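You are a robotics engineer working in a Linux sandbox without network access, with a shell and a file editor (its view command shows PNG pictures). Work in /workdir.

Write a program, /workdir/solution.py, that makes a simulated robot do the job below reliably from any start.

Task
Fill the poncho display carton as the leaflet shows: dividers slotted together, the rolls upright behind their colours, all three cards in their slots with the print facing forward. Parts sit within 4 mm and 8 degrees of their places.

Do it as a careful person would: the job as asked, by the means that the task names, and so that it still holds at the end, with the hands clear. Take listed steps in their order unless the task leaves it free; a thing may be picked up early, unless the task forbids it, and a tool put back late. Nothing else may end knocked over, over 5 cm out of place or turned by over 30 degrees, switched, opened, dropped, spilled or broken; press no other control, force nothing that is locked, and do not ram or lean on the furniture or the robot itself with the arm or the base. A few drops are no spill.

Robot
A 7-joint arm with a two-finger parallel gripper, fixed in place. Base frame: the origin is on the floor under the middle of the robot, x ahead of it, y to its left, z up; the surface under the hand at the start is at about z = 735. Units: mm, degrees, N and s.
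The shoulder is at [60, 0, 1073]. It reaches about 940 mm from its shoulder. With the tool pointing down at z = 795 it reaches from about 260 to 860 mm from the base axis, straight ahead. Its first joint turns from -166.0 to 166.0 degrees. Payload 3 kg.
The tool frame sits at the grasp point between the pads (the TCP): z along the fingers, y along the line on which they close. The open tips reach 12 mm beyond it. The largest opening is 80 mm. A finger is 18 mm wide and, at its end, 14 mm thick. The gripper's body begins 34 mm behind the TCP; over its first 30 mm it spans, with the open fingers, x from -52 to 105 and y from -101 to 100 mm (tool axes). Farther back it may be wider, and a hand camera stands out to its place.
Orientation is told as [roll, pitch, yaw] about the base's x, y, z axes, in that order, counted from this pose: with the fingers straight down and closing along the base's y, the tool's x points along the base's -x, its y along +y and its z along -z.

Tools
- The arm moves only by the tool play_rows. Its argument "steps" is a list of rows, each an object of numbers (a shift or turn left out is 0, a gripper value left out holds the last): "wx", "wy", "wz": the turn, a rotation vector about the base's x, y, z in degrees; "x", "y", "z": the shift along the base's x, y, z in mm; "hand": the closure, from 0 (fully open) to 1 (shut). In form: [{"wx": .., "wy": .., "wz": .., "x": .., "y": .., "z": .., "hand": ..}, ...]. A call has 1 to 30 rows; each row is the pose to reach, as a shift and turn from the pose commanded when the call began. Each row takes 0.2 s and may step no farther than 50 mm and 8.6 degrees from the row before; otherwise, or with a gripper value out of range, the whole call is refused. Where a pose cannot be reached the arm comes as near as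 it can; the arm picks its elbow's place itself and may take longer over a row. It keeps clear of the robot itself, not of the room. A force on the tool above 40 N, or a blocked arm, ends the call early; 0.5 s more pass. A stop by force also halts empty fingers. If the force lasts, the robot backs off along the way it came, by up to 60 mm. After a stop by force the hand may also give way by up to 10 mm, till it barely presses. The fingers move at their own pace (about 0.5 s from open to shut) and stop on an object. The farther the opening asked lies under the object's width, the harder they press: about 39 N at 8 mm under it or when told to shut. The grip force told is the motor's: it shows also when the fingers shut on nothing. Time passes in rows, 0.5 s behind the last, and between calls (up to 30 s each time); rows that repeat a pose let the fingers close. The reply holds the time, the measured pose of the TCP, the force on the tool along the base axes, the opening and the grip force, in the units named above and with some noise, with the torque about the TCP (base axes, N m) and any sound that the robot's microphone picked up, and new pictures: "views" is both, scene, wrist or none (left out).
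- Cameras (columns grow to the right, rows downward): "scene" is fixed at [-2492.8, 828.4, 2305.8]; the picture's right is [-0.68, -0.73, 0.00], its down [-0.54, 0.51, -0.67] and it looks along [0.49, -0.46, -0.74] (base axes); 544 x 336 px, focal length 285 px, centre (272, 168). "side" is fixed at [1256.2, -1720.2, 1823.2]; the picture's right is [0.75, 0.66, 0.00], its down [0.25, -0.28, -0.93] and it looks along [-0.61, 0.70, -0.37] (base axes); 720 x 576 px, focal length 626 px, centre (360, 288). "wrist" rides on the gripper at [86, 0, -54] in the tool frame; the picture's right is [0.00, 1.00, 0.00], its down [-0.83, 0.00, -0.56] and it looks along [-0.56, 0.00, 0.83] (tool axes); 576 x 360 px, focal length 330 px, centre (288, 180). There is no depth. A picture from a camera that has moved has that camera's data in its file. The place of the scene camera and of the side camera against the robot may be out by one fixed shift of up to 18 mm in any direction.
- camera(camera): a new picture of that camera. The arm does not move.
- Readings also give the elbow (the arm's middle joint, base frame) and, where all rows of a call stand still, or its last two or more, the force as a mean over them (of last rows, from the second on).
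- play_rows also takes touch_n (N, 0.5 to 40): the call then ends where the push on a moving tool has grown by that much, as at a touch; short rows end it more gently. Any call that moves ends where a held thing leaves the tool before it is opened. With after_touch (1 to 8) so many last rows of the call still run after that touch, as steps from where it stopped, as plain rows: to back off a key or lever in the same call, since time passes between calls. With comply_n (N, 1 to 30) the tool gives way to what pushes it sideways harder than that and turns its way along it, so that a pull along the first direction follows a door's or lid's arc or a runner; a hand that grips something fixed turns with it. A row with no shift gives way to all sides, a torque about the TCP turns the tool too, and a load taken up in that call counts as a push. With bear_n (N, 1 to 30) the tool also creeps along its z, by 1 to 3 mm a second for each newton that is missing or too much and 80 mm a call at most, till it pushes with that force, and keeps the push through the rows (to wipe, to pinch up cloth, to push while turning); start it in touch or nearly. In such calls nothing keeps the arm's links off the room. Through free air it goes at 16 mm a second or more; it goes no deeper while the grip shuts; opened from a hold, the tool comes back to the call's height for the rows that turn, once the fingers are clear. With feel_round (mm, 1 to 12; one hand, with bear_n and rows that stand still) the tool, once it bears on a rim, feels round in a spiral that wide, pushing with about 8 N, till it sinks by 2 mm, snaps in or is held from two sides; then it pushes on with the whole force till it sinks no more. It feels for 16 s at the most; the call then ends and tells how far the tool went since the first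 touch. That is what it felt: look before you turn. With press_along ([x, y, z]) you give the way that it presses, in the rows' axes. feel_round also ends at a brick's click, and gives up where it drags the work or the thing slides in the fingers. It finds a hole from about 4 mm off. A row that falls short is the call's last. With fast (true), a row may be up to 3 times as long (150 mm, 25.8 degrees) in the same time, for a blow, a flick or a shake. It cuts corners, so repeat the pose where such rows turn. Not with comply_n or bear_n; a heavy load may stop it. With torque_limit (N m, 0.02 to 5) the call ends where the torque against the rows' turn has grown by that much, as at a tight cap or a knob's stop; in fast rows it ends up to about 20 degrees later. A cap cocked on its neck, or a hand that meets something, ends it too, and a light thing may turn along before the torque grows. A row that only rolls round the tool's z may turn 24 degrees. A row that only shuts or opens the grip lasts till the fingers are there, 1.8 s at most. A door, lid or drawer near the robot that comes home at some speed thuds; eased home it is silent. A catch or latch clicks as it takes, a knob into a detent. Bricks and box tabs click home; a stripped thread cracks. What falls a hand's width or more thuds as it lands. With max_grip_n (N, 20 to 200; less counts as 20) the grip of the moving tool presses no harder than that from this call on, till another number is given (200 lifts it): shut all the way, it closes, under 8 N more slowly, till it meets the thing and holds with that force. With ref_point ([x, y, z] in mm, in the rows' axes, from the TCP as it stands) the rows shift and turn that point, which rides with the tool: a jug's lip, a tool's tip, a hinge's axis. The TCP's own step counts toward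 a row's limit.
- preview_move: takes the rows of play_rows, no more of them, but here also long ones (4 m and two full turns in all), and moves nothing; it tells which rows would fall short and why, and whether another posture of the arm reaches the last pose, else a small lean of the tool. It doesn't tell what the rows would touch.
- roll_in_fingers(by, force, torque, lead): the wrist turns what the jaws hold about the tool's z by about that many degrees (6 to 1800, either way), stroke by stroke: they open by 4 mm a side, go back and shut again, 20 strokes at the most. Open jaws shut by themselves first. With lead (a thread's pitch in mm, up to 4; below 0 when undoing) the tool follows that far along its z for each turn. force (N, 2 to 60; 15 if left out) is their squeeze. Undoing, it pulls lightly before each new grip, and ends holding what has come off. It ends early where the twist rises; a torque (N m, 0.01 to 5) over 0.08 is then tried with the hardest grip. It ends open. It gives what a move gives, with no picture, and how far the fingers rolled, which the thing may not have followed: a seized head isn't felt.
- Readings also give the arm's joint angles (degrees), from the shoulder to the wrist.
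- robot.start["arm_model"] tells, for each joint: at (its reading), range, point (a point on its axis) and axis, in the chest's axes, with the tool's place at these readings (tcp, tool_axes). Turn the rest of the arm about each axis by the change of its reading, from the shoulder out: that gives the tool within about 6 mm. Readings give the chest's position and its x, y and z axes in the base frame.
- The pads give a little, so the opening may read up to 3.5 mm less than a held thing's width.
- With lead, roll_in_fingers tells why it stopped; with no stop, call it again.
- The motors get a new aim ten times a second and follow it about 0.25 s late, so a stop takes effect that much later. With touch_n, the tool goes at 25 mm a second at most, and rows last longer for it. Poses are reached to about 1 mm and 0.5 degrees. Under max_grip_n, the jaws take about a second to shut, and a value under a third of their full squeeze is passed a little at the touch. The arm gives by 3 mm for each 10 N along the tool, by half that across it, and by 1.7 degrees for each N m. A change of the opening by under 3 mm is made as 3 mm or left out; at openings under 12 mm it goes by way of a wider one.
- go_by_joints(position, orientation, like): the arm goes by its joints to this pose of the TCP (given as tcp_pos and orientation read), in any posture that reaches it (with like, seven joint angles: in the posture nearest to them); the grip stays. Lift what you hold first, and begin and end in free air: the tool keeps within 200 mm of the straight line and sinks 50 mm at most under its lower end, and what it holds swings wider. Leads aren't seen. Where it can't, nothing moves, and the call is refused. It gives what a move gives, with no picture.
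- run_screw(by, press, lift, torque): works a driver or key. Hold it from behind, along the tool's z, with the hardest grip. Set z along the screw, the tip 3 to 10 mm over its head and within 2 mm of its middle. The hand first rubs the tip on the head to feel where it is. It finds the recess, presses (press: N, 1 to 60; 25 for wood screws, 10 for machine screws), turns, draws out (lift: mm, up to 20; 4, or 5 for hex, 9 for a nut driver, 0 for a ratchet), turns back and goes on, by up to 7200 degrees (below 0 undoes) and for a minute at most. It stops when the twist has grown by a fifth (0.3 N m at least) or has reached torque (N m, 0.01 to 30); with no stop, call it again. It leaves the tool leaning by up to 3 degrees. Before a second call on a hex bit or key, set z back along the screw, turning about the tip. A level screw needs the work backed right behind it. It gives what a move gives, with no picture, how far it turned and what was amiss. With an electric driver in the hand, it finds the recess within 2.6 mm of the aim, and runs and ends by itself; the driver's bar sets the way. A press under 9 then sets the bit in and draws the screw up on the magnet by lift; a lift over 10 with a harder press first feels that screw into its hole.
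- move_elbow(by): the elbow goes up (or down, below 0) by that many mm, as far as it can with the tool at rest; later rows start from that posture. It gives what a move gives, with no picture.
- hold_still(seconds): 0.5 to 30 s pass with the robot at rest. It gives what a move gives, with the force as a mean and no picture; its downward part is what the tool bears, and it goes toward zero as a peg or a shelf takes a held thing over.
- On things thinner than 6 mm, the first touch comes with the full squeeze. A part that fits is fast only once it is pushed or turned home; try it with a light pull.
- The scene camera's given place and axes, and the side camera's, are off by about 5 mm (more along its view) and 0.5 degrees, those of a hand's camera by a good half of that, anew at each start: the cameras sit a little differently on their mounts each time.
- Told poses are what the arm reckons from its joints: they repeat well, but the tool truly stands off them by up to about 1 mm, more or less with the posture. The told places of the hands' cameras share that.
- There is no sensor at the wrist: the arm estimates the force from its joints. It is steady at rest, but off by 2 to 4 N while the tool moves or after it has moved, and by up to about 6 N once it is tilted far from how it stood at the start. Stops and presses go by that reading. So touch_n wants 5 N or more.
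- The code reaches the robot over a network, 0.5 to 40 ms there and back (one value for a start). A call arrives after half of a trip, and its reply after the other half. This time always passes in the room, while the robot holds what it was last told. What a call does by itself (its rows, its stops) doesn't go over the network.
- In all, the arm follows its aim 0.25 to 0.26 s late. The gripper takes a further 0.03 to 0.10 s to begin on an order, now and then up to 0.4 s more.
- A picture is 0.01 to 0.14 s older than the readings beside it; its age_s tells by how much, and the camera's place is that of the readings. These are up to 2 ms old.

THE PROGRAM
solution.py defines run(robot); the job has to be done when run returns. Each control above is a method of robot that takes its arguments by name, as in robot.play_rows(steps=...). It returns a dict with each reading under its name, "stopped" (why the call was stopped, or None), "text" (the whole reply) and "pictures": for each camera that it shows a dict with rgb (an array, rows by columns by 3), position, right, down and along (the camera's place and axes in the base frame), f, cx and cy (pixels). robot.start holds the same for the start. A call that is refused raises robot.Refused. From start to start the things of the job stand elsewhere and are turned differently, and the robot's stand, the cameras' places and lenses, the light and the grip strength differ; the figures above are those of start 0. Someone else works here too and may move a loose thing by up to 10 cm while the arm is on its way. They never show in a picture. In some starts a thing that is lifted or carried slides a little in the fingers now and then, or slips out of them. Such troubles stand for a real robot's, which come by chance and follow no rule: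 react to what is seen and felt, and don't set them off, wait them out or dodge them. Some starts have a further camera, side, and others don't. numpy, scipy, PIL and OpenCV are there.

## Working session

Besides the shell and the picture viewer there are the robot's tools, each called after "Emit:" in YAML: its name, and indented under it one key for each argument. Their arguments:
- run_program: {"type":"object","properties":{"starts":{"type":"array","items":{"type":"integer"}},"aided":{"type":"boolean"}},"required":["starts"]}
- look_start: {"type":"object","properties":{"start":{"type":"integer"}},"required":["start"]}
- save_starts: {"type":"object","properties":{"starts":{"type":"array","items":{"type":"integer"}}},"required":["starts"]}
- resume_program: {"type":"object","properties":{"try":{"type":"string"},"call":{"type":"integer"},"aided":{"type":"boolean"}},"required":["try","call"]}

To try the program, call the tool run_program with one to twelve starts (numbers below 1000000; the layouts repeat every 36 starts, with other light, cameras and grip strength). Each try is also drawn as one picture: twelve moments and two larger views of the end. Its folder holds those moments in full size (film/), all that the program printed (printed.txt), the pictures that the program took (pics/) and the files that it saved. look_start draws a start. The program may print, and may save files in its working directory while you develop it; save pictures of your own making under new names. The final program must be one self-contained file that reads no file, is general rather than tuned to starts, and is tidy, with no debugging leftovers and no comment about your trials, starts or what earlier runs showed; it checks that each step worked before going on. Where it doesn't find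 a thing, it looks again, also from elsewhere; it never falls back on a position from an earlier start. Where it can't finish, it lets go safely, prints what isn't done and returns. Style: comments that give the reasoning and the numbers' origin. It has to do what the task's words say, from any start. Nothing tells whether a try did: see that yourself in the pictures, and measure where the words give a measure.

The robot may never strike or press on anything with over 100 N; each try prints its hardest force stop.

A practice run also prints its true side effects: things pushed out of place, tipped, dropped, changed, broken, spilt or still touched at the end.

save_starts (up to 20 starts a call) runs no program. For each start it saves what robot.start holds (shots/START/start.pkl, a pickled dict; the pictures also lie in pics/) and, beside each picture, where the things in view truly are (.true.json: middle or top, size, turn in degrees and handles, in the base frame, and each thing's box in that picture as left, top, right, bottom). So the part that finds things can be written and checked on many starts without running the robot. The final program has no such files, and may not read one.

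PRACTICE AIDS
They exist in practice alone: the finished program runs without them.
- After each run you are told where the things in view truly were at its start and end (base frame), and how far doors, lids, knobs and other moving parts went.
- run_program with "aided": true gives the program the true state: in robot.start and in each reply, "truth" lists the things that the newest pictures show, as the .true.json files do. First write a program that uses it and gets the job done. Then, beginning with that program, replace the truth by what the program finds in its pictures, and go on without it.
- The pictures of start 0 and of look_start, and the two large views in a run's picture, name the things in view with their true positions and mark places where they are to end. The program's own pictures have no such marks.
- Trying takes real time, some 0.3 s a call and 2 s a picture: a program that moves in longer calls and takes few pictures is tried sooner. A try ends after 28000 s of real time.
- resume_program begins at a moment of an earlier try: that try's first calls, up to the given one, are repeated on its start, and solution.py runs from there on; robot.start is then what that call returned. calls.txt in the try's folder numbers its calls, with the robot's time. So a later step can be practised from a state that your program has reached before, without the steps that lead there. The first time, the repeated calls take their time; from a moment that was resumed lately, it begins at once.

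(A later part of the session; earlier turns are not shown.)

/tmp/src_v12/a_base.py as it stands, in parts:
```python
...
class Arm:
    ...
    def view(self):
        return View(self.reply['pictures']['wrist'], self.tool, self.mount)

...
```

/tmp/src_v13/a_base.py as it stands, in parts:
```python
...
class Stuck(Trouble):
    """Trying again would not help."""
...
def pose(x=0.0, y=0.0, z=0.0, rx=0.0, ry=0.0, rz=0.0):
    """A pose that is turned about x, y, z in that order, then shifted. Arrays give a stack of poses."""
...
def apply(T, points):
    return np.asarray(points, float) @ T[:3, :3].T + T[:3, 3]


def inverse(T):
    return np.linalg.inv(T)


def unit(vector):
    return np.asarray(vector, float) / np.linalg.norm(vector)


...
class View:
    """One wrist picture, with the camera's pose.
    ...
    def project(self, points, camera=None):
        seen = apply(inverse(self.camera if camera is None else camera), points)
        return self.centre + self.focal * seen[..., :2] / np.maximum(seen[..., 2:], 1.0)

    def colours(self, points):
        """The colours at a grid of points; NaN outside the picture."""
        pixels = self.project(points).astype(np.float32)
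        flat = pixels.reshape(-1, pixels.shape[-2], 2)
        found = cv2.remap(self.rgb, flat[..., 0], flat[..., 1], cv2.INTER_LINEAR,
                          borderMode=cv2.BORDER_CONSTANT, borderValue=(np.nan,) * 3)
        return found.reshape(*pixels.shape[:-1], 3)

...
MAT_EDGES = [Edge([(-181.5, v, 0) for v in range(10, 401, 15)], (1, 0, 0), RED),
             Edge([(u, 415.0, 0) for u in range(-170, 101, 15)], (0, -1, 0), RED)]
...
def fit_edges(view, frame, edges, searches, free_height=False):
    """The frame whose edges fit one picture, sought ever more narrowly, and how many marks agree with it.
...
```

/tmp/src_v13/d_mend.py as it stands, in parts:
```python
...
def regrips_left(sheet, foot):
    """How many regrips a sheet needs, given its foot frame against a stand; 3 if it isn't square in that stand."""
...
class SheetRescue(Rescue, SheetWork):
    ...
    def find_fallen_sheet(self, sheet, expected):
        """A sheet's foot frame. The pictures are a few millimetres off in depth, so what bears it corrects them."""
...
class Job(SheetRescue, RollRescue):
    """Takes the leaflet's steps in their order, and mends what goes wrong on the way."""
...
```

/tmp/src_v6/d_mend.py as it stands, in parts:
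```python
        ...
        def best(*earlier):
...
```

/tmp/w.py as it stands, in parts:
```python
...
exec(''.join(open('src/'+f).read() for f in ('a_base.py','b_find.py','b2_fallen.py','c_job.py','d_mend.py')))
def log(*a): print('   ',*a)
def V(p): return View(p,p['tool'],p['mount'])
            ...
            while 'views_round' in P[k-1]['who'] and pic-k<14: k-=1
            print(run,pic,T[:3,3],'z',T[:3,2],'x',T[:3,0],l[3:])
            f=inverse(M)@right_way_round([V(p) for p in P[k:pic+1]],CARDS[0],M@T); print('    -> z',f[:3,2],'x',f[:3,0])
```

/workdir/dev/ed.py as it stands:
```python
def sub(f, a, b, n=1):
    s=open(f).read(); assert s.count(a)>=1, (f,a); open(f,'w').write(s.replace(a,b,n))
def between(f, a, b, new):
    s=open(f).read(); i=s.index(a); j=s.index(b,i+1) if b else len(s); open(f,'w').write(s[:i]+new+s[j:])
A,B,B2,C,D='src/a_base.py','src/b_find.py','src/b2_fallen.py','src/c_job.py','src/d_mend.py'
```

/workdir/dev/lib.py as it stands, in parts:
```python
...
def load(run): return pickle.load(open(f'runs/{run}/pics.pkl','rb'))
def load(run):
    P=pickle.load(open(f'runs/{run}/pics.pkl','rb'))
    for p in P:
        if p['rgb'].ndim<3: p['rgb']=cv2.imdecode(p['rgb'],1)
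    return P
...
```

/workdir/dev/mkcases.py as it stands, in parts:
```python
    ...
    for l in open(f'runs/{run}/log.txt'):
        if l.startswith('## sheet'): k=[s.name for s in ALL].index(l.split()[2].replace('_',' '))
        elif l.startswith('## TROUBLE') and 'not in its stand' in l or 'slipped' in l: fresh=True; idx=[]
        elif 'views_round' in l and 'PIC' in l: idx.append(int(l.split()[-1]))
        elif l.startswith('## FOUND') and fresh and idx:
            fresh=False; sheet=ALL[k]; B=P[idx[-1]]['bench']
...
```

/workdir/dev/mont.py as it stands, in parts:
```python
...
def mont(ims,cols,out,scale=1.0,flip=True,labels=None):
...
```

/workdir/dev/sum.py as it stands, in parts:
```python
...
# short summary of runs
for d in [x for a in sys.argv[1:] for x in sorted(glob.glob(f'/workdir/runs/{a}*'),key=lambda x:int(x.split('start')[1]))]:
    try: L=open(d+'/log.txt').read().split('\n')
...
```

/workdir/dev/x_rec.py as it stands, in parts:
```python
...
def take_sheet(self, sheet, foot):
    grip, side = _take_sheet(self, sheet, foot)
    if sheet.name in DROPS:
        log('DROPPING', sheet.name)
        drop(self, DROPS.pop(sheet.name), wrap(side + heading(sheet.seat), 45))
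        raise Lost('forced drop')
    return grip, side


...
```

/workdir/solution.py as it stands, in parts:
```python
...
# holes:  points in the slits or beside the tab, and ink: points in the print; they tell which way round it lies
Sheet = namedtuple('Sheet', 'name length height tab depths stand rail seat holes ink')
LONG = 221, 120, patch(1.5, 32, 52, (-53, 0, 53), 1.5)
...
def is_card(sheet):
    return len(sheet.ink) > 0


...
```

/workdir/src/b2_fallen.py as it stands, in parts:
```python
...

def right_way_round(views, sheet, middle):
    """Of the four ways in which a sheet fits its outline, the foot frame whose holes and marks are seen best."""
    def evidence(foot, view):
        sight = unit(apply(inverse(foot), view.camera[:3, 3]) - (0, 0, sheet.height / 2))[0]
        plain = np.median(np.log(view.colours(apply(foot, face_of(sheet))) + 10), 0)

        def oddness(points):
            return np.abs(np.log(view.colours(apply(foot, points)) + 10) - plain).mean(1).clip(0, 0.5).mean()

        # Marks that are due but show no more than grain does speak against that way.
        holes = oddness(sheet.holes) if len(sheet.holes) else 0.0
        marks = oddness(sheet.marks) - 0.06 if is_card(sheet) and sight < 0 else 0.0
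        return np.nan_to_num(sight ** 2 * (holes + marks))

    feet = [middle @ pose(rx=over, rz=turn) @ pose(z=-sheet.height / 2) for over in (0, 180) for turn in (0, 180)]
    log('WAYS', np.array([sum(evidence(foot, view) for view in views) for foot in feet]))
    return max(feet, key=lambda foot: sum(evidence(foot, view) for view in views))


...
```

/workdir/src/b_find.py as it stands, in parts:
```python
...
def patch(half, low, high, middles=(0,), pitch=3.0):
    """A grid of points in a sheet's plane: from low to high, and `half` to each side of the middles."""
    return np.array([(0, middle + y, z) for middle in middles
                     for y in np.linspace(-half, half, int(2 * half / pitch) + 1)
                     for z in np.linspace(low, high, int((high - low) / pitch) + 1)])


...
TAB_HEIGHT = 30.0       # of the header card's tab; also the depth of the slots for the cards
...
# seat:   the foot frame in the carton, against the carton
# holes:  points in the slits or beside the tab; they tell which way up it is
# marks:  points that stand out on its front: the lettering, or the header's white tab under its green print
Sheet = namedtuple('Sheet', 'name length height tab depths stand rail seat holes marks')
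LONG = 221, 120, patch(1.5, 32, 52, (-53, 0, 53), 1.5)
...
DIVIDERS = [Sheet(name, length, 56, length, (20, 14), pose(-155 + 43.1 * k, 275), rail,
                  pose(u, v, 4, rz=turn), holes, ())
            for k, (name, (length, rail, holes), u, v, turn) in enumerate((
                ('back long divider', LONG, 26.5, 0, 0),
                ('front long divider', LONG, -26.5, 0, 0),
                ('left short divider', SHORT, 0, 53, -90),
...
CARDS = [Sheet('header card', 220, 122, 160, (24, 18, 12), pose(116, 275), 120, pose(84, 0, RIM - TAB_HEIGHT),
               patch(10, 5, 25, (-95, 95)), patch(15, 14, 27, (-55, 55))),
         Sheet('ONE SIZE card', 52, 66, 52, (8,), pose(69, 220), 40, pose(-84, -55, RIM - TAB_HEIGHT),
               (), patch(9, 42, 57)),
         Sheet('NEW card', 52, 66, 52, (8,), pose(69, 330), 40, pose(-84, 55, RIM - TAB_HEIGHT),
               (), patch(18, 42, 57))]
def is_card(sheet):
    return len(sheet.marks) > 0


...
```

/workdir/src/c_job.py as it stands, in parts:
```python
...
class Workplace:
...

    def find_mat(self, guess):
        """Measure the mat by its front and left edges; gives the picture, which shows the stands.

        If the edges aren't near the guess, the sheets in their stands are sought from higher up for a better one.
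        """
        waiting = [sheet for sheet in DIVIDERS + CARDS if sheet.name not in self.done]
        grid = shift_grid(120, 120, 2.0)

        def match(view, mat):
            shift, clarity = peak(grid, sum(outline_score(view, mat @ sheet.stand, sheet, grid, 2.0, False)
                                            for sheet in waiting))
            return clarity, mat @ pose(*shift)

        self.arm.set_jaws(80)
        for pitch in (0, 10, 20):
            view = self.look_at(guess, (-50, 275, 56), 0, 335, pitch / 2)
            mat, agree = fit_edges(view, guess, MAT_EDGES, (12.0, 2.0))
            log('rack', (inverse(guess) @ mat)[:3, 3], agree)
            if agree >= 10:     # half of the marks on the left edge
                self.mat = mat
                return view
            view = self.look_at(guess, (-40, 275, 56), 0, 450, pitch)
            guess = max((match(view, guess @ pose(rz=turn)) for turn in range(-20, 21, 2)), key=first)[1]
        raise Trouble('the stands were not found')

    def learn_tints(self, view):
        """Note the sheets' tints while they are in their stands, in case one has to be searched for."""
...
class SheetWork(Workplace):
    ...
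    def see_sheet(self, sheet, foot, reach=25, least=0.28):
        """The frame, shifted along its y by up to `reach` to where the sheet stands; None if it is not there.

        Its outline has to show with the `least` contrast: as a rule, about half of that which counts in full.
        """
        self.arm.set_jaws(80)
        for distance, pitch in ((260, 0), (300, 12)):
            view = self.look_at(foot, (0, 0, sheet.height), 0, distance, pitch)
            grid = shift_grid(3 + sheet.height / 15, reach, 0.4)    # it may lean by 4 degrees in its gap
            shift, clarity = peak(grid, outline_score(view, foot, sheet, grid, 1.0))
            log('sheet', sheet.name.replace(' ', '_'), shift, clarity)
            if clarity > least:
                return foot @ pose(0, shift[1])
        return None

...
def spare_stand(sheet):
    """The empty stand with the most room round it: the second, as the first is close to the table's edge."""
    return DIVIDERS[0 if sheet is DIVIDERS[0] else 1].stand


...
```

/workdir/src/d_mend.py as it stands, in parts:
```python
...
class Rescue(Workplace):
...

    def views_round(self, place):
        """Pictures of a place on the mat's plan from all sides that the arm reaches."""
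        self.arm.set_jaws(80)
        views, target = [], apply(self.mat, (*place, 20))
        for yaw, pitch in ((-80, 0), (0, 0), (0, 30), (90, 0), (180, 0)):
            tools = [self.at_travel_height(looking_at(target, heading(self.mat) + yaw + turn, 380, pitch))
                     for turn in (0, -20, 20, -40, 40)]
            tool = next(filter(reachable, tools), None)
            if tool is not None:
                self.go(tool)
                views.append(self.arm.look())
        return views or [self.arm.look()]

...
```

```bash
cd /workdir && python3 - <<'EOF'
exec(open('dev/ed.py').read())
sub(B, "patch(15, 14, 27, (-55, 55))),", "patch(15, 95, 108, (-55, 55))),")
sub(B, "# holes:  points in the slits or beside the tab; they tell which way up it is\n# marks:  points that stand out on its front: the lettering, or the header's white tab under its green print", "# holes:  points in the slits or beside the tab, and ink: points in the dark print; they tell which way round it lies")
sub(B, "seat holes marks')", "seat holes ink')")
sub(B, "len(sheet.marks) > 0", "len(sheet.ink) > 0")
between(B2, 'def right_way_round(', '    feet = [', '''def right_way_round(views, sheet, middle):
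    """Of the four ways in which a sheet fits its outline, the foot frame whose holes and print are seen best."""
    blank = patch(sheet.tab / 2 - 4, 6, (TAB_HEIGHT if sheet.tab < sheet.length else sheet.height) - 4)

    def evidence(foot, view):
        def darkness(points):
            return -np.log(view.colours(apply(foot, points)) + 10)

        sight = unit(apply(inverse(foot), view.camera[:3, 3]) - (0, 0, sheet.height / 2))[0]
        plain, holes, ink = np.median(darkness(blank), 0), 0.0, 0.0
        if len(sheet.holes):
            holes = np.abs(darkness(sheet.holes) - plain).mean(1).clip(0, 0.5).mean()
        if is_card(sheet) and sight < 0:
            # Print that is due but shows no more than grain does speaks against that way.
            ink = (darkness(sheet.ink) - plain).mean(1).clip(0, 0.5).mean() - 0.05
        return np.nan_to_num(sight ** 2 * (holes + ink))

''')
EOF
sed -i "s/def log(\*a): print('   ',\*a)/W=[0]\ndef log(*a): W[0]=a[1]/; s/print(run,pic,T\[:3,3\],'z',T\[:3,2\],'x',T\[:3,0\],l\[3:\])/pass/; s/print('    -> z',f\[:3,2\],'x',f\[:3,0\])/print(run,pic,T[:3,3].round(),l[8:],'->',W[0])/" /tmp/w.py; python3 /tmp/w.py 033_start159 031_start140 031_start145 020_start120 020_start124; sed -n 1,40p dev/bench.py
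```

```text
033_start159 142 [-94. -62.  60.] [0.78 0.63 0.76 0.65] -> [1.04 0.63 0.23 0.4 ]
033_start159 149 [-112.  272.   60.] [0.31 0.19 0.35 0.26] -> [0.47 0.24 0.04 0.14]
033_start159 166 [  0. 275.  41.] [3.8  2.62 5.23 3.32] -> [6.94 3.39 0.26 0.66]
033_start159 173 [-111.  275.   60.] [0.3  0.36 0.35 0.53] -> [0.38 0.53 0.13 0.12]
033_start159 187 [-110.  273.   61.] [0.49 0.52 0.57 0.68] -> [0.68 0.69 0.33 0.22]
033_start159 201 [-110.  273.   61.] [0.52 0.48 0.69 0.58] -> [0.69 0.67 0.21 0.32]
031_start140 144 [ 93. 279.  41.] [ 1.6   1.46  0.1  -0.02] -> [1.61 1.45 0.09 0.09]
031_start140 158 [-109.  278.   56.] [0.46 0.77 0.65 0.78] -> [0.58 1.15 0.37 0.12]
031_start140 172 [-105.  274.  120.] [0.81 0.57 0.75 0.48] -> [0.89 0.47 0.33 0.34]
031_start140 181 [-116.  260.   61.] [0.27 0.16 0.22 0.17] -> [0.31 0.12 0.04 0.15]
031_start145 103 [119. 272.  31.] [1.35 1.25 0.18 0.08] -> [1.31 1.16 0.12 0.3 ]
031_start145 112 [-116.  275.   61.] [0.15 0.27 0.18 0.26] -> [0.15 0.34 0.15 0.05]
import sys,time,os; sys.path.insert(0,'dev')
os.environ['OMP_NUM_THREADS']=os.environ['OPENBLAS_NUM_THREADS']='1'
from lib import *
cv2.setNumThreads(1)
exec(''.join(open('src/'+f).read() for f in ('a_base.py','b_find.py','b2_fallen.py','c_job.py','d_mend.py')))
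def log(*a): pass
ALL=DIVIDERS+CARDS
def setup(f):
    c=pickle.load(open(f,'rb')); J=Job.__new__(Job); J.mat,J.carton,J.tints=c['mat'],c['carton'],c['tints']; J.rng=np.random.default_rng(0)
    J.done=[s.name for s in ALL[:c['k']]]; sheet=ALL[c['k']]
    views=[View(dict(p,rgb=cv2.imdecode(p['rgb'],1) if p['rgb'].ndim<3 else p['rgb']),p['tool'],p['mount']) for p in c['pics']]
    panels = np.array([apply(foot, np.array([(0, -1, 0), (0, 1, 0), (0, 1, 2), (0, -1, 2)]) * (0, length, height) / 2) for foot, length, height in J.panels(sheet)])
    tints = [np.median([J.tints[s.name] for s in DIVIDERS],0)*k for k in (1,1.2)] + [J.tints['ONE SIZE card']] * ('card' in sheet.name)
    return c,J,sheet,views,tints,panels
def one(f):
    c,J,sheet,views,tints,panels=setup(f); t=time.time()
    score=sheet_score(views,sheet,tints,panels,apply(J.mat,LEAFLET)); way=(sheet.stand[:2,3],(-40,0)); gaps=(10,7,5,4,3,2.2,1.6,1.2); size=sheet.length,sheet.height
    g,s=J.search(score,way,size,gaps); e=np.linalg.norm(g[:3,3]-c['truth']); out=f"{f[6:-4]} k{c['k']} {apply(inverse(J.mat),c['truth']).round()} found {s:.2f} err {e:.0f}"
    if e>6:
        g0=J.mat@scatter(J.rng,np.tile(J.on_plan(pose(*c['truth'])),(20000,1)),*size); g0[:,:3,3]=c['truth']
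        g2,s2=climb(J.rng,lambda G,gap:score(G,gap)*(np.linalg.norm(G[:,:3,3]-c['truth'],axis=1)<6),g0,gaps); out+=f' TRUE {s2:.2f} at {apply(inverse(J.mat),g[:3,3]).round()}'
    if e<40 and FALSE:
        g2,s2=J.search(lambda G,gap:score(G,gap)*(np.linalg.norm(G[:,:3,3]-c['truth'],axis=1)>100),way,size,gaps); out+=f' false {s2:.2f} {apply(inverse(J.mat),g2[:3,3]).round()}'
    return out+f' {time.time()-t:.0f}s'
FALSE=int(os.environ.get('FALSE',1))
if __name__=='__main__':
    from multiprocessing import get_context
    fs=[f for f in sorted(glob.glob('cases/*.pkl')) if len(sys.argv)<2 or any(a in f for a in sys.argv[1:])]
    with get_context('fork').Pool(2) as p:
        for r in p.imap(one,fs): print(r,flush=True)Traceback (most recent call last):
  File "/tmp/w.py", line 9, in <module>
    P=load(run); L=open(f'runs/{run}/log.txt').read().split('\n'); pic=0; hdr=False; n=0
  File "/workdir/dev/lib.py", line 7, in load
    P=pickle.load(open(f'runs/{run}/pics.pkl','rb'))
                  ~~~~^^^^^^^^^^^^^^^^^^^^^^^^^^^^^
FileNotFoundError: [Errno 2] No such file or directory: 'runs/020_start120/pics.pkl'
```

```bash
cd /workdir && python3 - <<'EOF'
exec(open('dev/ed.py').read())
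sub(B2, "ink = (darkness(sheet.ink) - plain).mean(1).clip(0, 0.5).mean() - 0.05", "ink = (darkness(sheet.ink) - plain).mean(1).clip(0, 1).mean() - 0.08")
EOF
cat > dev/ways.py <<'EOF'
import sys; sys.path.insert(0,'dev')
from lib import *
import re
exec(''.join(open('src/'+f).read() for f in ('a_base.py','b_find.py','b2_fallen.py','c_job.py','d_mend.py')))
W=[0]
def log(*a): W[0]=a[1]
def V(p): return View(p,p['tool'],p['mount'])
num=lambda s:[float(x) for x in re.findall(r'-?\d+\.?\d*(?:e-?\d+)?',s)]
same=0
for run in [d[5:] for a in sys.argv[1:] for d in sorted(glob.glob(f'runs/{a}*'))]:
    try: P=load(run)
    except Exception: continue
    L=open(f'runs/{run}/log.txt').read().split('\n'); pic=0; n=0; sheet=None
    for i,l in enumerate(L):
        if 'PIC' in l: pic=int(l.split()[-1])
        if l.startswith('## grip') or l.startswith('## sheet') or 'DROPPING' in l:
            sheet=next((s for s in DIVIDERS+CARDS if s.name in l.replace('_',' ')),sheet)
        if l.startswith('## WAYS') and is_card(sheet):
            x=num(L[i-1]); old=np.array(num(l))
            if x[-1]<0.45: continue
            fm=[p for p in P[:pic] if 'find_mat' in p['who']]
            M,a=fit_edges(V(fm[0]),fm[0]['bench'],MAT_EDGES,(12.,2.)); M,a=fit_edges(V(fm[-1]),M,MAT_EDGES,(12.,2.))
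            y=unit(x[3:6]); X=unit(np.cross(y,np.cross(x[6:9],y))); T=pose(*x[:3]); T[:3,:3]=np.c_[X,y,np.cross(X,y)]
            k=pic
            while 'views_round' in P[k-1]['who'] and pic-k<14: k-=1
            right_way_round([V(p) for p in P[k:pic+1]],sheet,M@T); new=W[0]; s=np.sort(new)
            if new.argmax()!=old.argmax() or s[-1]-s[-2]<0.05: print(run[-3:],sheet.name[:3],pic,T[:3,3].round(),T[:3,0].round(1),old,'->',new)
            else: same+=1
print(same)
EOF
python3 dev/ways.py 031 032 033
```

```text
138 NEW 131 [ -1. 164.  -1.] [-0. -0. -1.] [-0.14  0.   -0.12  0.  ] -> [-0.29  0.   -0.24  0.  ]
140 hea 158 [-109.  278.   56.] [-1.   0.   0.1] [0.46 0.77 0.65 0.78] -> [0.56 1.29 0.42 0.08]
143 ONE 130 [ 33. 221.  13.] [ 0. -0.  1.] [ 0.   -0.34  0.   -0.33] -> [ 0.   -0.56  0.   -0.5 ]
143 ONE 138 [-18. 219.  12.] [ 0. -0.  1.] [ 0.   -0.19  0.   -0.18] -> [ 0.   -0.29  0.   -0.26]
143 ONE 146 [-69. 218.  12.] [ 0.  0. -1.] [-0.18  0.   -0.19  0.  ] -> [-0.26  0.   -0.3   0.  ]
143 ONE 154 [-121.  217.   12.] [0. 0. 1.] [ 0.   -0.19  0.   -0.19] -> [ 0.   -0.27  0.   -0.29]
143 ONE 162 [-150.  220.   13.] [ 0.  -0.1  1. ] [ 0.   -0.2   0.   -0.18] -> [ 0.   -0.29  0.   -0.26]
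143 ONE 170 [-159.  211.   11.] [ 0.  -0.3  1. ] [ 0.   -0.19  0.   -0.18] -> [ 0.   -0.27  0.   -0.27]
146 ONE 318 [ 37. 280.  10.] [-0.3  0.  -1. ] [-0.25  0.   -0.15  0.  ] -> [-0.42  0.   -0.26  0.  ]
146 ONE 330 [ 38. 280.  10.] [-0.3  0.  -1. ] [-0.15  0.   -0.24  0.  ] -> [-0.26  0.   -0.41  0.  ]
146 ONE 338 [ 41. 278.  10.] [-0.2  0.  -1. ] [-0.15  0.   -0.09  0.  ] -> [-0.26  0.   -0.16  0.  ]
146 ONE 346 [ 38. 278.  10.] [ 0.3 -0.   1. ] [ 0.   -0.08  0.   -0.14] -> [ 0.   -0.15  0.   -0.25]
146 ONE 354 [ 38. 278.  10.] [-0.3  0.  -1. ] [-0.08  0.   -0.14  0.  ] -> [-0.15  0.   -0.25  0.  ]
146 ONE 362 [ 45. 278.   8.] [-0.2 -0.  -1. ] [-0.1   0.   -0.15  0.  ] -> [-0.16  0.   -0.26  0.  ]
146 ONE 370 [ 44. 280.   9.] [-0.2  0.  -1. ] [-0.16  0.   -0.08  0.  ] -> [-0.26  0.   -0.14  0.  ]
146 ONE 378 [ 43. 280.   9.] [-0.3 -0.  -1. ] [-0.07  0.   -0.13  0.  ] -> [-0.13  0.   -0.25  0.  ]
146 NEW 407 [ 26. 324.  15.] [0.4 0.  0.9] [ 0.   -0.23  0.   -0.16] -> [ 0.   -0.4   0.   -0.28]
146 NEW 415 [ 35. 276.  12.] [-0.3  0.  -0.9] [-0.14  0.   -0.14  0.  ] -> [-0.23  0.   -0.21  0.  ]
146 NEW 423 [ 32. 269.  12.] [-0.3  0.  -0.9] [-0.14  0.   -0.14  0.  ] -> [-0.21  0.   -0.23  0.  ]
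146 NEW 431 [ 29. 257.  14.] [0.4 0.  0.9] [ 0.   -0.12  0.   -0.11] -> [ 0.   -0.18  0.   -0.21]
146 NEW 440 [ 36. 266.  12.] [-0.4 -0.  -0.9] [-0.13  0.   -0.13  0.  ] -> [-0.21  0.   -0.22  0.  ]
146 NEW 479 [175. 152.  23.] [ 0.9 -0.  -0.4] [0.25 0.   0.51 0.  ] -> [-0.23  0.   -0.09  0.  ]
147 ONE 172 [ 34. 219.  13.] [-0. -0.  1.] [ 0.   -0.38  0.   -0.34] -> [ 0.   -0.55  0.   -0.58]
147 ONE 180 [ 17. 220.  13.] [ 0.  0. -1.] [-0.18  0.   -0.16  0.  ] -> [-0.26  0.   -0.29  0.  ]
147 ONE 188 [-32. 213.  13.] [-0. -0. -1.] [-0.2  0.  -0.2  0. ] -> [-0.29  0.   -0.29  0.  ]
147 ONE 196 [-75. 190.   9.] [ 0.   0.2 -1. ] [-0.18  0.   -0.18  0.  ] -> [-0.25  0.   -0.29  0.  ]
147 ONE 204 [-109.  186.    2.] [-0.  0.  1.] [ 0.   -0.18  0.   -0.18] -> [ 0.   -0.3   0.   -0.26]
147 ONE 212 [-158.  175.    2.] [ 0. -0.  1.] [ 0.   -0.19  0.   -0.19] -> [ 0.   -0.3   0.   -0.27]
147 ONE 220 [-176.  166.    1.] [ 0.  0. -1.] [-0.19  0.   -0.19  0.  ] -> [-0.27  0.   -0.3   0.  ]
147 ONE 228 [-183.  181.    2.] [ 0. -0. -1.] [-0.2  0.  -0.2  0. ] -> [-0.3   0.   -0.28  0.  ]
147 ONE 236 [-204.  168.   -4.] [ 0.2 -0.  -1. ] [-0.18  0.   -0.2   0.  ] -> [-0.29  0.   -0.28  0.  ]
147 ONE 250 [-113.  270.   39.] [-1.  0. -0.] [0.02 0.1  0.13 0.02] -> [-0.06  0.09  0.11  0.  ]
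147 ONE 278 [174. 156.  -1.] [-0.9  0.1 -0.4] [0.   0.16 0.   0.06] -> [-0.   -0.03 -0.    0.03]
147 NEW 288 [ -3. 151.   0.] [0. 0. 1.] [0.   0.01 0.   0.11] -> [ 0.   -0.13  0.   -0.21]
148 ONE 126 [ -8. 225.  14.] [-0.  0. -1.] [-0.38  0.   -0.38  0.  ] -> [-0.56  0.   -0.57  0.  ]
148 ONE 134 [-37. 226.  13.] [ 0. -0.  1.] [ 0.  -0.2  0.  -0.2] -> [ 0.   -0.28  0.   -0.29]
148 ONE 142 [-79. 241.  13.] [0. 0. 1.] [ 0.   -0.18  0.   -0.19] -> [ 0.   -0.29  0.   -0.27]
148 ONE 150 [-115.  212.   13.] [-0.  0. -1.] [-0.18  0.   -0.19  0.  ] -> [-0.26  0.   -0.3   0.  ]
148 ONE 158 [-138.  185.    2.] [ 0. -0.  1.] [ 0.   -0.17  0.   -0.18] -> [ 0.   -0.3   0.   -0.26]
148 ONE 166 [-142.  183.    1.] [ 0. -0. -1.] [-0.18  0.   -0.16  0.  ] -> [-0.3   0.   -0.25  0.  ]
148 ONE 174 [-147.  180.    2.] [-0.  0. -1.] [-0.18  0.   -0.17  0.  ] -> [-0.3   0.   -0.25  0.  ]
148 ONE 182 [-147.  180.    2.] [ 0.1 -0.   1. ] [ 0.   -0.17  0.   -0.18] -> [ 0.   -0.29  0.   -0.26]
148 ONE 190 [-166.  174.    2.] [-0. -0.  1.] [ 0.   -0.18  0.   -0.18] -> [ 0.   -0.26  0.   -0.3 ]
148 ONE 198 [-174.  177.    2.] [-0. -0.  1.] [ 0.   -0.19  0.   -0.18] -> [ 0.   -0.3   0.   -0.26]
148 ONE 206 [-192.  184.   -2.] [-0.2  0.   1. ] [ 0.   -0.2   0.   -0.19] -> [ 0.   -0.29  0.   -0.28]
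148 ONE 214 [-214.  180.   -6.] [ 0.3 -0.  -1. ] [-0.19  0.   -0.18  0.  ] -> [-0.27  0.   -0.27  0.  ]
148 ONE 228 [175. 152.  24.] [ 0.9  0.  -0.4] [0.32 0.   0.5  0.  ] -> [ 0.01  0.   -0.    0.  ]
148 ONE 240 [175. 150.  35.] [-1.   0.1  0.1] [0.01 0.06 0.   0.1 ] -> [-0.   -0.1  -0.   -0.02]
148 NEW 418 [ 17.  70. 114.] [ 0.8 -0.1 -0.6] [1.02 0.01 1.05 0.01] -> [1.07 0.   0.24 0.  ]
148 NEW 436 [24. 78. 79.] [ 0.1 -0.9 -0.5] [0.51 0.01 0.78 0.02] -> [0.39 0.02 0.43 0.01]
148 NEW 455 [-9. 56. 69.] [-0.6  0.5 -0.6] [1.11 0.   0.88 0.  ] -> [-0.01  0.    0.93  0.  ]
149 ONE 194 [ 33. 219.  12.] [-0. -0.  1.] [ 0.   -0.34  0.   -0.36] -> [ 0.   -0.53  0.   -0.56]
149 ONE 202 [-17. 213.  12.] [-0. -0.  1.] [ 0.   -0.18  0.   -0.2 ] -> [ 0.   -0.27  0.   -0.29]
149 ONE 210 [-67. 213.  14.] [0. 0. 1.] [ 0.   -0.19  0.   -0.18] -> [ 0.   -0.3   0.   -0.26]
149 ONE 218 [-118.  210.   11.] [-0.   0.4 -0.9] [-0.17  0.   -0.17  0.  ] -> [-0.24  0.   -0.26  0.  ]
149 ONE 226 [-128.  190.    8.] [ 0.  -0.3  1. ] [ 0.   -0.17  0.   -0.17] -> [ 0.   -0.25  0.   -0.29]
149 ONE 234 [-130.  187.    1.] [ 0. -0. -1.] [-0.17  0.   -0.18  0.  ] -> [-0.3   0.   -0.26  0.  ]
149 ONE 242 [-173.  190.    1.] [-0. -0.  1.] [ 0.   -0.19  0.   -0.19] -> [ 0.   -0.31  0.   -0.27]
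149 ONE 250 [-176.  186.    0.] [-0. -0.  1.] [ 0.   -0.19  0.   -0.19] -> [ 0.   -0.28  0.   -0.31]
149 ONE 258 [-193.  179.   -2.] [-0.3 -0.   1. ] [ 0.   -0.19  0.   -0.2 ] -> [ 0.   -0.29  0.   -0.28]
149 ONE 266 [-212.  176.   -7.] [-0.3  0.   1. ] [ 0.   -0.18  0.   -0.19] -> [ 0.   -0.3   0.   -0.27]
149 ONE 280 [-111.  285.   43.] [ 1.  0. -0.] [0.03 0.03 0.11 0.07] -> [ 0.01  0.02  0.04 -0.03]
149 ONE 318 [174. 151.  22.] [ 0.9  0.  -0.4] [0.19 0.   0.51 0.  ] -> [-0.35  0.   -0.24  0.  ]
149 ONE 330 [175. 152.  23.] [-0.9 -0.   0.5] [0.   0.14 0.   0.4 ] -> [ 0.   -0.24  0.   -0.18]
149 ONE 342 [174. 152.  35.] [ 1.  -0.  -0.1] [ 0.05  0.    0.04 -0.  ] -> [-0.12 -0.   -0.06 -0.  ]
149 ONE 356 [175. 151.  38.] [-1.   0.1  0.1] [-0.    0.05 -0.    0.03] -> [-0.   -0.1  -0.   -0.05]
149 ONE 369 [175. 152.  36.] [ 1.  -0.1 -0.1] [ 0.05  0.    0.02 -0.  ] -> [-0.1  -0.   -0.05 -0.  ]
149 ONE 382 [175. 152.  36.] [ 1.  -0.1 -0.1] [ 0.03 -0.    0.05  0.  ] -> [-0.05 -0.   -0.1  -0.  ]
149 ONE 395 [175. 152.  37.] [-1.   0.1  0.1] [ 0.    0.05 -0.    0.03] -> [-0.   -0.09 -0.   -0.05]
149 ONE 408 [175. 151.  36.] [ 1.  -0.1 -0.1] [0.05 0.   0.03 0.  ] -> [-0.09 -0.   -0.05 -0.  ]
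149 ONE 422 [175. 151.  39.] [-1.   0.   0.1] [-0.    0.05  0.    0.03] -> [-0.   -0.08  0.   -0.04]
149 ONE 436 [175. 150.  40.] [ 1.  -0.  -0.1] [ 0.03  0.    0.05 -0.  ] -> [-0.04  0.   -0.08 -0.  ]
149 ONE 449 [175. 151.  38.] [ 1.  -0.  -0.1] [ 0.05 -0.    0.03  0.  ] -> [-0.09 -0.   -0.05  0.  ]
149 ONE 463 [175. 150.  42.] [-1.   0.1  0.1] [ 0.    0.08 -0.    0.03] -> [ 0.   -0.08 -0.   -0.04]
149 ONE 489 [175. 152.  43.] [ 1.  -0.1 -0. ] [0.08 0.   0.03 0.  ] -> [-0.09  0.   -0.04 -0.  ]
149 ONE 503 [175. 150.  44.] [ 1.  -0.1 -0.1] [0.03 0.   0.08 0.  ] -> [-0.04 -0.   -0.08  0.  ]
149 NEW 528 [ -3. 153.   0.] [-0.  0. -1.] [-0.01  0.   -0.04  0.  ] -> [-0.25  0.   -0.18  0.  ]
150 ONE 210 [-114.  173.    0.] [ 0. -0. -1.] [-0.21  0.   -0.21  0.  ] -> [-0.3  0.  -0.3  0. ]
150 ONE 218 [-148.  174.    1.] [ 0.  0. -1.] [-0.2  0.  -0.2  0. ] -> [-0.28  0.   -0.3   0.  ]
150 ONE 226 [-173.  173.    0.] [ 0.  0. -1.] [-0.2  0.  -0.2  0. ] -> [-0.3   0.   -0.28  0.  ]
150 ONE 234 [-184.  180.    0.] [-0.  0.  1.] [ 0.  -0.2  0.  -0.2] -> [ 0.   -0.28  0.   -0.31]
150 ONE 242 [-206.  185.   -5.] [ 0.3  0.  -1. ] [-0.19  0.   -0.19  0.  ] -> [-0.27  0.   -0.27  0.  ]
150 ONE 256 [-124.  220.   13.] [-0.  0. -1.] [-0.38  0.   -0.38  0.  ] -> [-0.54  0.   -0.58  0.  ]
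150 ONE 264 [-138.  178.    6.] [ 0.  -0.1  1. ] [ 0.   -0.2   0.   -0.19] -> [ 0.   -0.28  0.   -0.28]
150 ONE 272 [-158.  184.    8.] [-0.   0.2 -1. ] [-0.2  0.  -0.2  0. ] -> [-0.29  0.   -0.29  0.  ]
150 ONE 280 [-158.  184.    8.] [-0.  -0.2  1. ] [ 0.  -0.2  0.  -0.2] -> [ 0.   -0.29  0.   -0.28]
150 ONE 288 [-162.  182.    8.] [-0.1 -0.2  1. ] [ 0.  -0.2  0.  -0.2] -> [ 0.   -0.29  0.   -0.29]
150 ONE 296 [-162.  181.    7.] [ 0.1  0.2 -1. ] [-0.2  0.  -0.2  0. ] -> [-0.29  0.   -0.29  0.  ]
150 ONE 304 [-167.  178.    1.] [-0.1  0.   1. ] [ 0.   -0.21  0.   -0.2 ] -> [ 0.   -0.3   0.   -0.29]
150 ONE 312 [-178.  184.    0.] [ 0.  0. -1.] [-0.2  0.  -0.2  0. ] -> [-0.3   0.   -0.28  0.  ]
150 ONE 320 [-205.  189.   -5.] [ 0.3  0.  -1. ] [-0.19  0.   -0.2   0.  ] -> [-0.27  0.   -0.28  0.  ]
150 ONE 329 [-196.  187.   -2.] [ 0.3  0.  -1. ] [-0.19  0.   -0.19  0.  ] -> [-0.27  0.   -0.27  0.  ]
150 ONE 337 [-212.  191.   -6.] [ 0.3  0.  -1. ] [-0.19  0.   -0.2   0.  ] -> [-0.28  0.   -0.27  0.  ]
150 NEW 421 [ 34. 331.  12.] [-0. -0. -1.] [-0.34  0.   -0.35  0.  ] -> [-0.51  0.   -0.54  0.  ]
150 NEW 429 [-15. 324.  12.] [-0.  0. -1.] [-0.16  0.   -0.12  0.  ] -> [-0.3   0.   -0.21  0.  ]
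150 NEW 437 [-61. 309.  13.] [ 0. -0. -1.] [-0.13  0.   -0.19  0.  ] -> [-0.23  0.   -0.29  0.  ]
151 NEW 132 [ 28. 328.  11.] [0. 0. 1.] [ 0.   -0.34  0.   -0.27] -> [ 0.   -0.54  0.   -0.47]
151 NEW 140 [-23. 330.  13.] [-0.  -0.1 -1. ] [-0.19  0.   -0.19  0.  ] -> [-0.28  0.   -0.29  0.  ]
151 NEW 148 [-72. 331.  12.] [-0. -0.  1.] [ 0.   -0.17  0.   -0.17] -> [ 0.   -0.26  0.   -0.3 ]
151 NEW 156 [-122.  331.   11.] [-0. -0. -1.] [-0.14  0.   -0.16  0.  ] -> [-0.22  0.   -0.29  0.  ]
151 NEW 164 [-131.  310.   12.] [0.  0.1 1. ] [ 0.   -0.16  0.   -0.15] -> [ 0.   -0.3   0.   -0.23]
151 NEW 172 [-151.  266.   11.] [-0.  0. -1.] [-0.16  0.   -0.17  0.  ] -> [-0.23  0.   -0.3   0.  ]
151 NEW 180 [-147.  224.   12.] [0. 0. 1.] [ 0.   -0.17  0.   -0.15] -> [ 0.   -0.3   0.   -0.23]
151 NEW 188 [-141.  199.    9.] [-0.   0.3 -1. ] [-0.16  0.   -0.17  0.  ] -> [-0.24  0.   -0.27  0.  ]
151 NEW 196 [-151.  179.    6.] [-0.   0.2 -1. ] [-0.18  0.   -0.17  0.  ] -> [-0.29  0.   -0.26  0.  ]
151 NEW 204 [-160.  188.    7.] [ 0.  -0.2  1. ] [ 0.   -0.18  0.   -0.17] -> [ 0.   -0.29  0.   -0.26]
151 NEW 212 [-160.  188.    7.] [-0.  -0.2  1. ] [ 0.   -0.17  0.   -0.18] -> [ 0.   -0.26  0.   -0.29]
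151 NEW 220 [-160.  188.    7.] [-0.  -0.2  1. ] [ 0.   -0.18  0.   -0.17] -> [ 0.   -0.29  0.   -0.27]
151 NEW 228 [-178.  178.    0.] [ 0. -0. -1.] [-0.18  0.   -0.19  0.  ] -> [-0.26  0.   -0.3   0.  ]
151 NEW 236 [-197.  183.   -3.] [-0.3  0.   1. ] [ 0.   -0.19  0.   -0.19] -> [ 0.   -0.29  0.   -0.28]
151 NEW 244 [-208.  181.   -6.] [-0.3  0.   1. ] [ 0.   -0.18  0.   -0.19] -> [ 0.   -0.29  0.   -0.27]
152 ONE 351 [175. 152.  24.] [ 0.9  0.  -0.5] [0.98 0.   0.25 0.  ] -> [-0.17  0.   -0.26  0.  ]
152 ONE 363 [175. 150.  36.] [-1.   0.1  0.1] [0.   0.09 0.   0.11] -> [-0.   -0.12  0.   -0.04]
152 ONE 376 [174. 147.  -2.] [-0.9  0.3 -0.3] [0.1  0.   0.06 0.03] -> [ 0.01 -0.   -0.02 -0.01]
152 NEW 396 [-119.  276.   26.] [-1.   0.   0.2] [ 0.   -0.01  0.   -0.01] -> [-0.01 -0.04 -0.01 -0.04]
152 NEW 410 [-119.  276.   25.] [ 1.  -0.  -0.2] [-0.02  0.01 -0.02  0.  ] -> [-0.09 -0.02 -0.09 -0.02]
152 NEW 424 [-118.  276.   25.] [-1.  -0.   0.2] [ 0.01 -0.02  0.01 -0.02] -> [-0.02 -0.09 -0.01 -0.09]
152 NEW 460 [175. 151.  38.] [-1.   0.1  0.1] [0.   0.05 0.   0.05] -> [-0.   -0.03  0.    0.02]
152 NEW 468 [169. 154.  31.] [-1.   0.1 -0.2] [-0.    0.03  0.04 -0.  ] -> [-0.01  0.01  0.01 -0.01]
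153 ONE 129 [150. 162.  24.] [-0.6  0.3 -0.7] [ 0. -0.  0. -0.] -> [ 0. -0.  0. -0.]
153 NEW 140 [  6. 211.  11.] [ 0.4 -0.  -0.9] [-0.13  0.   -0.1   0.  ] -> [-0.24  0.   -0.21  0.  ]
153 NEW 170 [-115.  275.   33.] [ 1.  -0.  -0.1] [-0.03  0.06 -0.03  0.04] -> [-0.08  0.04 -0.08  0.04]
153 NEW 179 [-113.  275.   36.] [ 1.  0. -0.] [-0.01  0.05 -0.01  0.07] -> [-0.03  0.04 -0.03  0.05]
153 NEW 193 [-115.  275.   37.] [-1.  0. -0.] [ 0.09 -0.01  0.15 -0.01] -> [ 0.06 -0.04  0.11 -0.05]
159 hea 149 [-112.  272.   60.] [1. 0. 0.] [0.31 0.19 0.35 0.26] -> [0.56 0.22 0.02 0.13]
159 hea 166 [  0. 275.  41.] [ 0.4  0.  -0.9] [3.8  2.62 5.23 3.32] -> [8.12 3.39 0.03 0.66]
159 hea 173 [-111.  275.   60.] [-1. -0.  0.] [0.3  0.36 0.35 0.53] -> [0.37 0.76 0.12 0.1 ]
159 hea 187 [-110.  273.   61.] [-1. -0.  0.] [0.49 0.52 0.57 0.68] -> [0.65 0.92 0.3  0.21]
159 hea 201 [-110.  273.   61.] [ 1. -0. -0.] [0.52 0.48 0.69 0.58] -> [0.91 0.64 0.2  0.29]
159 hea 215 [-110.  273.   61.] [-1. -0.  0.] [0.48 0.52 0.56 0.67] -> [0.62 0.9  0.29 0.19]
159 hea 229 [-110.  273.   61.] [-1.  0.  0.] [0.49 0.52 0.58 0.68] -> [0.65 0.92 0.3  0.2 ]
159 hea 243 [-110.  273.   61.] [-1.  0.  0.] [0.5  0.53 0.59 0.68] -> [0.67 0.91 0.3  0.22]
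159 hea 257 [-110.  273.   60.] [-1.  0.  0.] [0.5  0.52 0.58 0.68] -> [0.66 0.91 0.29 0.21]
159 hea 271 [-111.  275.   61.] [-1. -0.  0.] [0.48 0.51 0.57 0.67] -> [0.63 0.9  0.32 0.21]
159 hea 285 [-111.  273.   61.] [ 1. -0. -0.] [0.54 0.5  0.69 0.58] -> [0.92 0.67 0.2  0.29]
159 hea 299 [-110.  274.   61.] [ 1.  0. -0.] [0.51 0.47 0.68 0.56] -> [0.91 0.63 0.2  0.3 ]
159 hea 313 [-110.  273.   61.] [-1.  0.  0.] [0.5  0.54 0.59 0.69] -> [0.65 0.92 0.3  0.21]
159 hea 327 [-111.  273.   61.] [ 1.  0. -0.] [0.51 0.48 0.67 0.58] -> [0.91 0.64 0.18 0.28]
67
```

```bash
cd /workdir && cat > dev/crop.py <<'EOF'
# crop.py u,v,z run:i,j ... : zoomed crops round a point of the carton frame
import sys; sys.path.insert(0,'dev')
from lib import *
exec(open('src/a_base.py').read())
ims=[];lab=[]; pt=eval(sys.argv[1])
for a in sys.argv[2:]:
    run,idx=a.split(':'); P=load(run)
    for i in eval('['+idx+']'):
        p=P[i]; x,y=View(p,p['tool'],p['mount']).project(apply(p['bench'],pt))
        ims.append(cv2.resize(cv2.getRectSubPix(p['rgb'],(110,100),(float(x),float(y))),None,fx=2,fy=2,interpolation=cv2.INTER_CUBIC)); lab.append(f"{run.split('start')[1]}/{i}")
mont(ims,5,'/tmp/m.png',1.0,labels=lab)
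EOF
python3 dev/crop.py -113,275,35 032_start153:166,167,168,169,170,175,176,177,178,179 032_start149:276,277,278,279,280 032_start147:246,247,248,249,250
```

```text
(no output)
```

View /tmp/m.png

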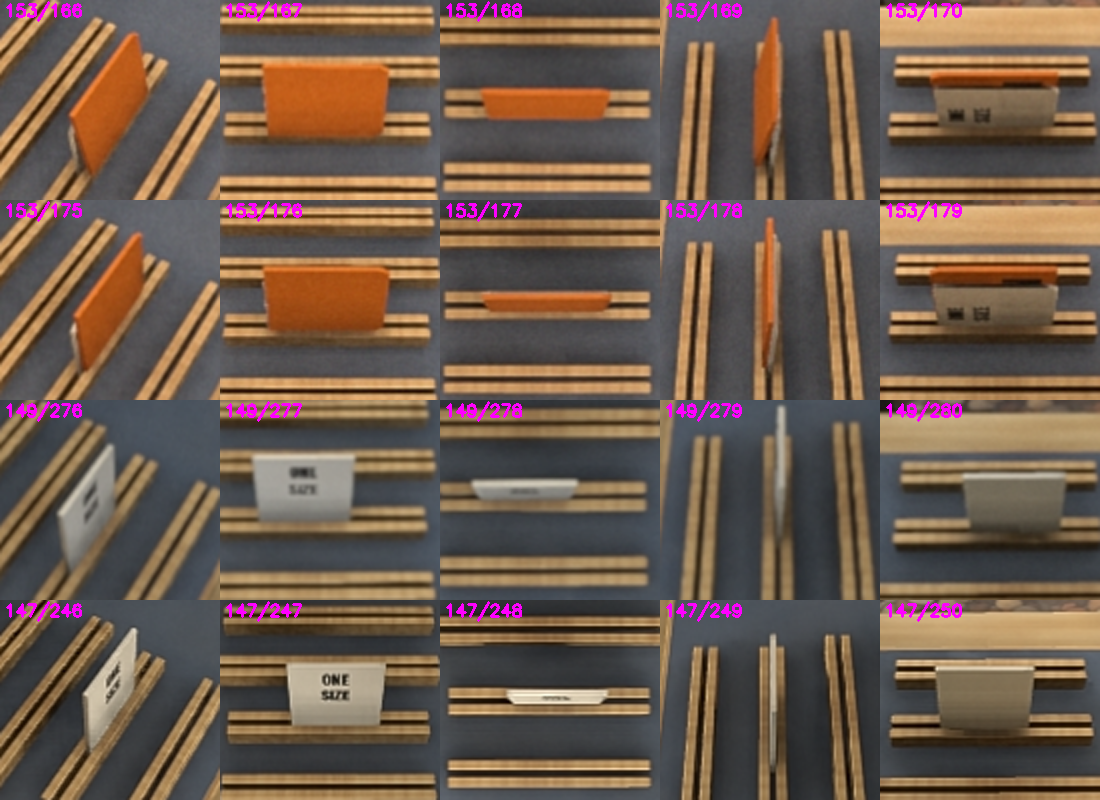

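```bash
cd /workdir && cat > dev/instand.py <<'EOF'
# all logged looks at a small card that has just been put into the spare stand
import sys,os; sys.path.insert(0,'dev')
os.environ['OMP_NUM_THREADS']=os.environ['OPENBLAS_NUM_THREADS']='1'
from lib import *
import re
cv2.setNumThreads(1)
exec(''.join(open('src/'+f).read() for f in ('a_base.py','b_find.py','b2_fallen.py','c_job.py','d_mend.py')))
W={}
def log(*a): W[a[0]]=a[1:]
def V(p): return View(dict(p,rgb=cv2.imdecode(p['rgb'],1) if p['rgb'].ndim<3 else p['rgb']),p['tool'],p['mount'])
ALL=DIVIDERS+CARDS
def cases():
  for d in sorted(glob.glob('runs/0[23]*')):
    if not os.path.exists(d+'/pics.pkl'): continue
    pic=0; sheet=None; stood=False
    for l in open(d+'/log.txt'):
        if 'PIC' in l: pic=int(l.split()[-1])
        if l.startswith('## grip') or l.startswith('## sheet') or 'DROPPING' in l: sheet=next((s for s in ALL if s.name in l.replace('_',' ')),sheet)
        if l.startswith('## STAND'): stood=True
        if l.startswith('## FOUND') and stood:
            stood=False
            if sheet.length==52: yield d[5:],ALL.index(sheet) if 0 else [s.name for s in ALL].index(sheet.name),pic
def one(c):
    run,k,pic=c; P=pickle.load(open(f'runs/{run}/pics.pkl','rb')); sheet=ALL[k]
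    fm=[p for p in P[:pic] if 'find_mat' in p['who']]
    J=Job.__new__(Job); J.tints={}; J.rng=np.random.default_rng(0); J.rolls=[]; J.fallen=[]
    J.mat,a=fit_edges(V(fm[0]),fm[0]['bench'],MAT_EDGES,(12.,2.)); J.learn_tints(V(fm[0])); J.mat,a=fit_edges(V(fm[-1]),J.mat,MAT_EDGES,(12.,2.))
    J.carton=P[pic]['bench']; J.done=[s.name for s in ALL[:k]]; n=[0]
    def vr(place):
        n[0]+=1
        if n[0]>1: raise Stuck('not there')
        return [V(p) for p in P[pic-4:pic+1] if 'views_round' in p['who']]
    J.views_round=vr; stand=J.mat@spare_stand(sheet)
    try: f=inverse(stand)@J.find_fallen_sheet(sheet,stand)
    except Stuck: return f"{run}:{pic} {sheet.name[:3]} not there {W['FOUND'][-1]:.2f}"
    return f"{run}:{pic} {sheet.name[:3]} {W['FOUND'][-1]:.2f} mid {apply(f,(0,0,33)).round()} z {f[:3,2].round(1)} x {f[:3,0].round(1)} {W['WAYS'][0]} regrips {regrips_left(sheet,f)}"
if __name__=='__main__':
    from multiprocessing import get_context
    C=[c for c in cases() if len(sys.argv)<2 or any(a in f'{c[0]}:{c[2]}' for a in sys.argv[1:])]
    with get_context('fork').Pool(2) as p:
        for r in p.imap(one,C): print(r,flush=True)
EOF
time python3 dev/instand.py
```

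```text
Traceback (most recent call last):
  File "/workdir/dev/instand.py", line 39, in <module>
    C=[c for c in cases() if len(sys.argv)<2 or any(a in f'{c[0]}:{c[2]}' for a in sys.argv[1:])]
                  ~~~~~^^
  File "/workdir/dev/instand.py", line 22, in cases
    if sheet.length==52: yield d[5:],ALL.index(sheet) if 0 else [s.name for s in ALL].index(sheet.name),pic
       ^^^^^^^^^^^^
AttributeError: 'NoneType' object has no attribute 'length'

real	0m0.499s
user	0m0.424s
sys	0m0.063s
```

```bash
cd /workdir && sed -i 's/if sheet.length==52: yield/if sheet and sheet.length==52: yield/' dev/instand.py && time python3 dev/instand.py 2>&1 | tail -32
```

```text
031_start143:179 ONE 0.61 mid [ 5.  2. 14.] z [1. 0. 0.] x [ 0. -0. -1.] [-0.28  0.    0.55  0.  ] regrips 3
031_start143:260 ONE 0.48 mid [ 0. -7. 40.] z [ 0.  0. -1.] x [-1. -0. -0.] [ 0.06 -0.   -0.03 -0.04] regrips 3
032_start146:449 NEW 0.58 mid [-35. -24.  14.] z [ 0.  1. -0.] x [ 0. -0. -1.] [ 0.21  0.   -0.27  0.  ] regrips 3
032_start147:245 ONE 0.52 mid [ 0. -5. 39.] z [ 0.  0. -1.] x [-1. -0. -0.] [-0.03  0.06  0.06 -0.  ] regrips 3
032_start147:273 ONE 0.50 mid [-0.  2. 29.] z [-0. -1. -0.] x [1. 0. 0.] [-0.02 -0.02 -0.02  0.06] regrips 1
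032_start148:223 ONE 0.46 mid [ 2.  1. 46.] z [ 0.1 -0.   1. ] x [ 1.  -0.  -0.1] [0.04 0.05 0.   0.02] regrips 3
032_start148:282 NEW 0.61 mid [-37.  -3.  15.] z [ 0.1 -1.   0. ] x [ 0.1 -0.  -1. ] [ 0.    1.38  0.   -0.27] regrips 3
032_start149:275 ONE 0.51 mid [ 0. 10. 44.] z [ 0. -0.  1.] x [ 1. -0.  0.] [ 0.    0.01  0.02 -0.02] regrips 3
032_start149:289 ONE 0.49 mid [ 0. -0. 33.] z [ 0.  0. -1.] x [-1. -0. -0.] [ 0.01 -0.03  0.01  0.06] regrips 2
032_start149:303 ONE 0.49 mid [ 0. -0. 27.] z [ 0.  -1.   0.1] x [1. 0. 0.] [ 0.04 -0.01 -0.02 -0.01] regrips 1
032_start150:346 ONE 0.48 mid [ 0. -6. 32.] z [-0. -0. -1.] x [ 1. -0.  0.] [-0.03 -0.03  0.05  0.14] regrips 2
032_start150:360 ONE 0.49 mid [-0.  9. 26.] z [-0.   1.   0.1] x [ 1. -0.  0.] [-0.02  0.05 -0.01 -0.02] regrips 1
032_start151:253 NEW 0.56 mid [-0.  3. 34.] z [-0. -1.  0.] x [ 1. -0.  0.] [-0.01 -0.02 -0.01  0.07] regrips 3
032_start151:267 NEW 0.55 mid [-0. -4. 34.] z [-0. -0.  1.] x [1. 0. 0.] [ 0.06 -0.03 -0.02  0.04] regrips 0
032_start152:336 ONE 0.47 mid [-0. -2. 34.] z [-0.  0. -1.] x [-1. -0. -0.] [-0.03  0.05  0.04  0.05] regrips 2
032_start152:396 NEW 0.61 mid [-7.  1. 25.] z [-0. -1. -0.] x [-1.   0.   0.2] [-0.04 -0.01 -0.04 -0.01] regrips 3
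032_start153:124 ONE 0.49 mid [-0.  1. 30.] z [-0.  -1.  -0.1] x [-1.  0.  0.] [-0.02  0.06 -0.02 -0.02] regrips 1
032_start153:165 NEW 0.52 mid [-3.  1. 33.] z [ 0.  1. -0.] x [-1.   0.   0.1] [-0.04  0.01 -0.04  0.02] regrips 3
real	2m26.779s
user	4m46.336s
sys	0m2.596s
```

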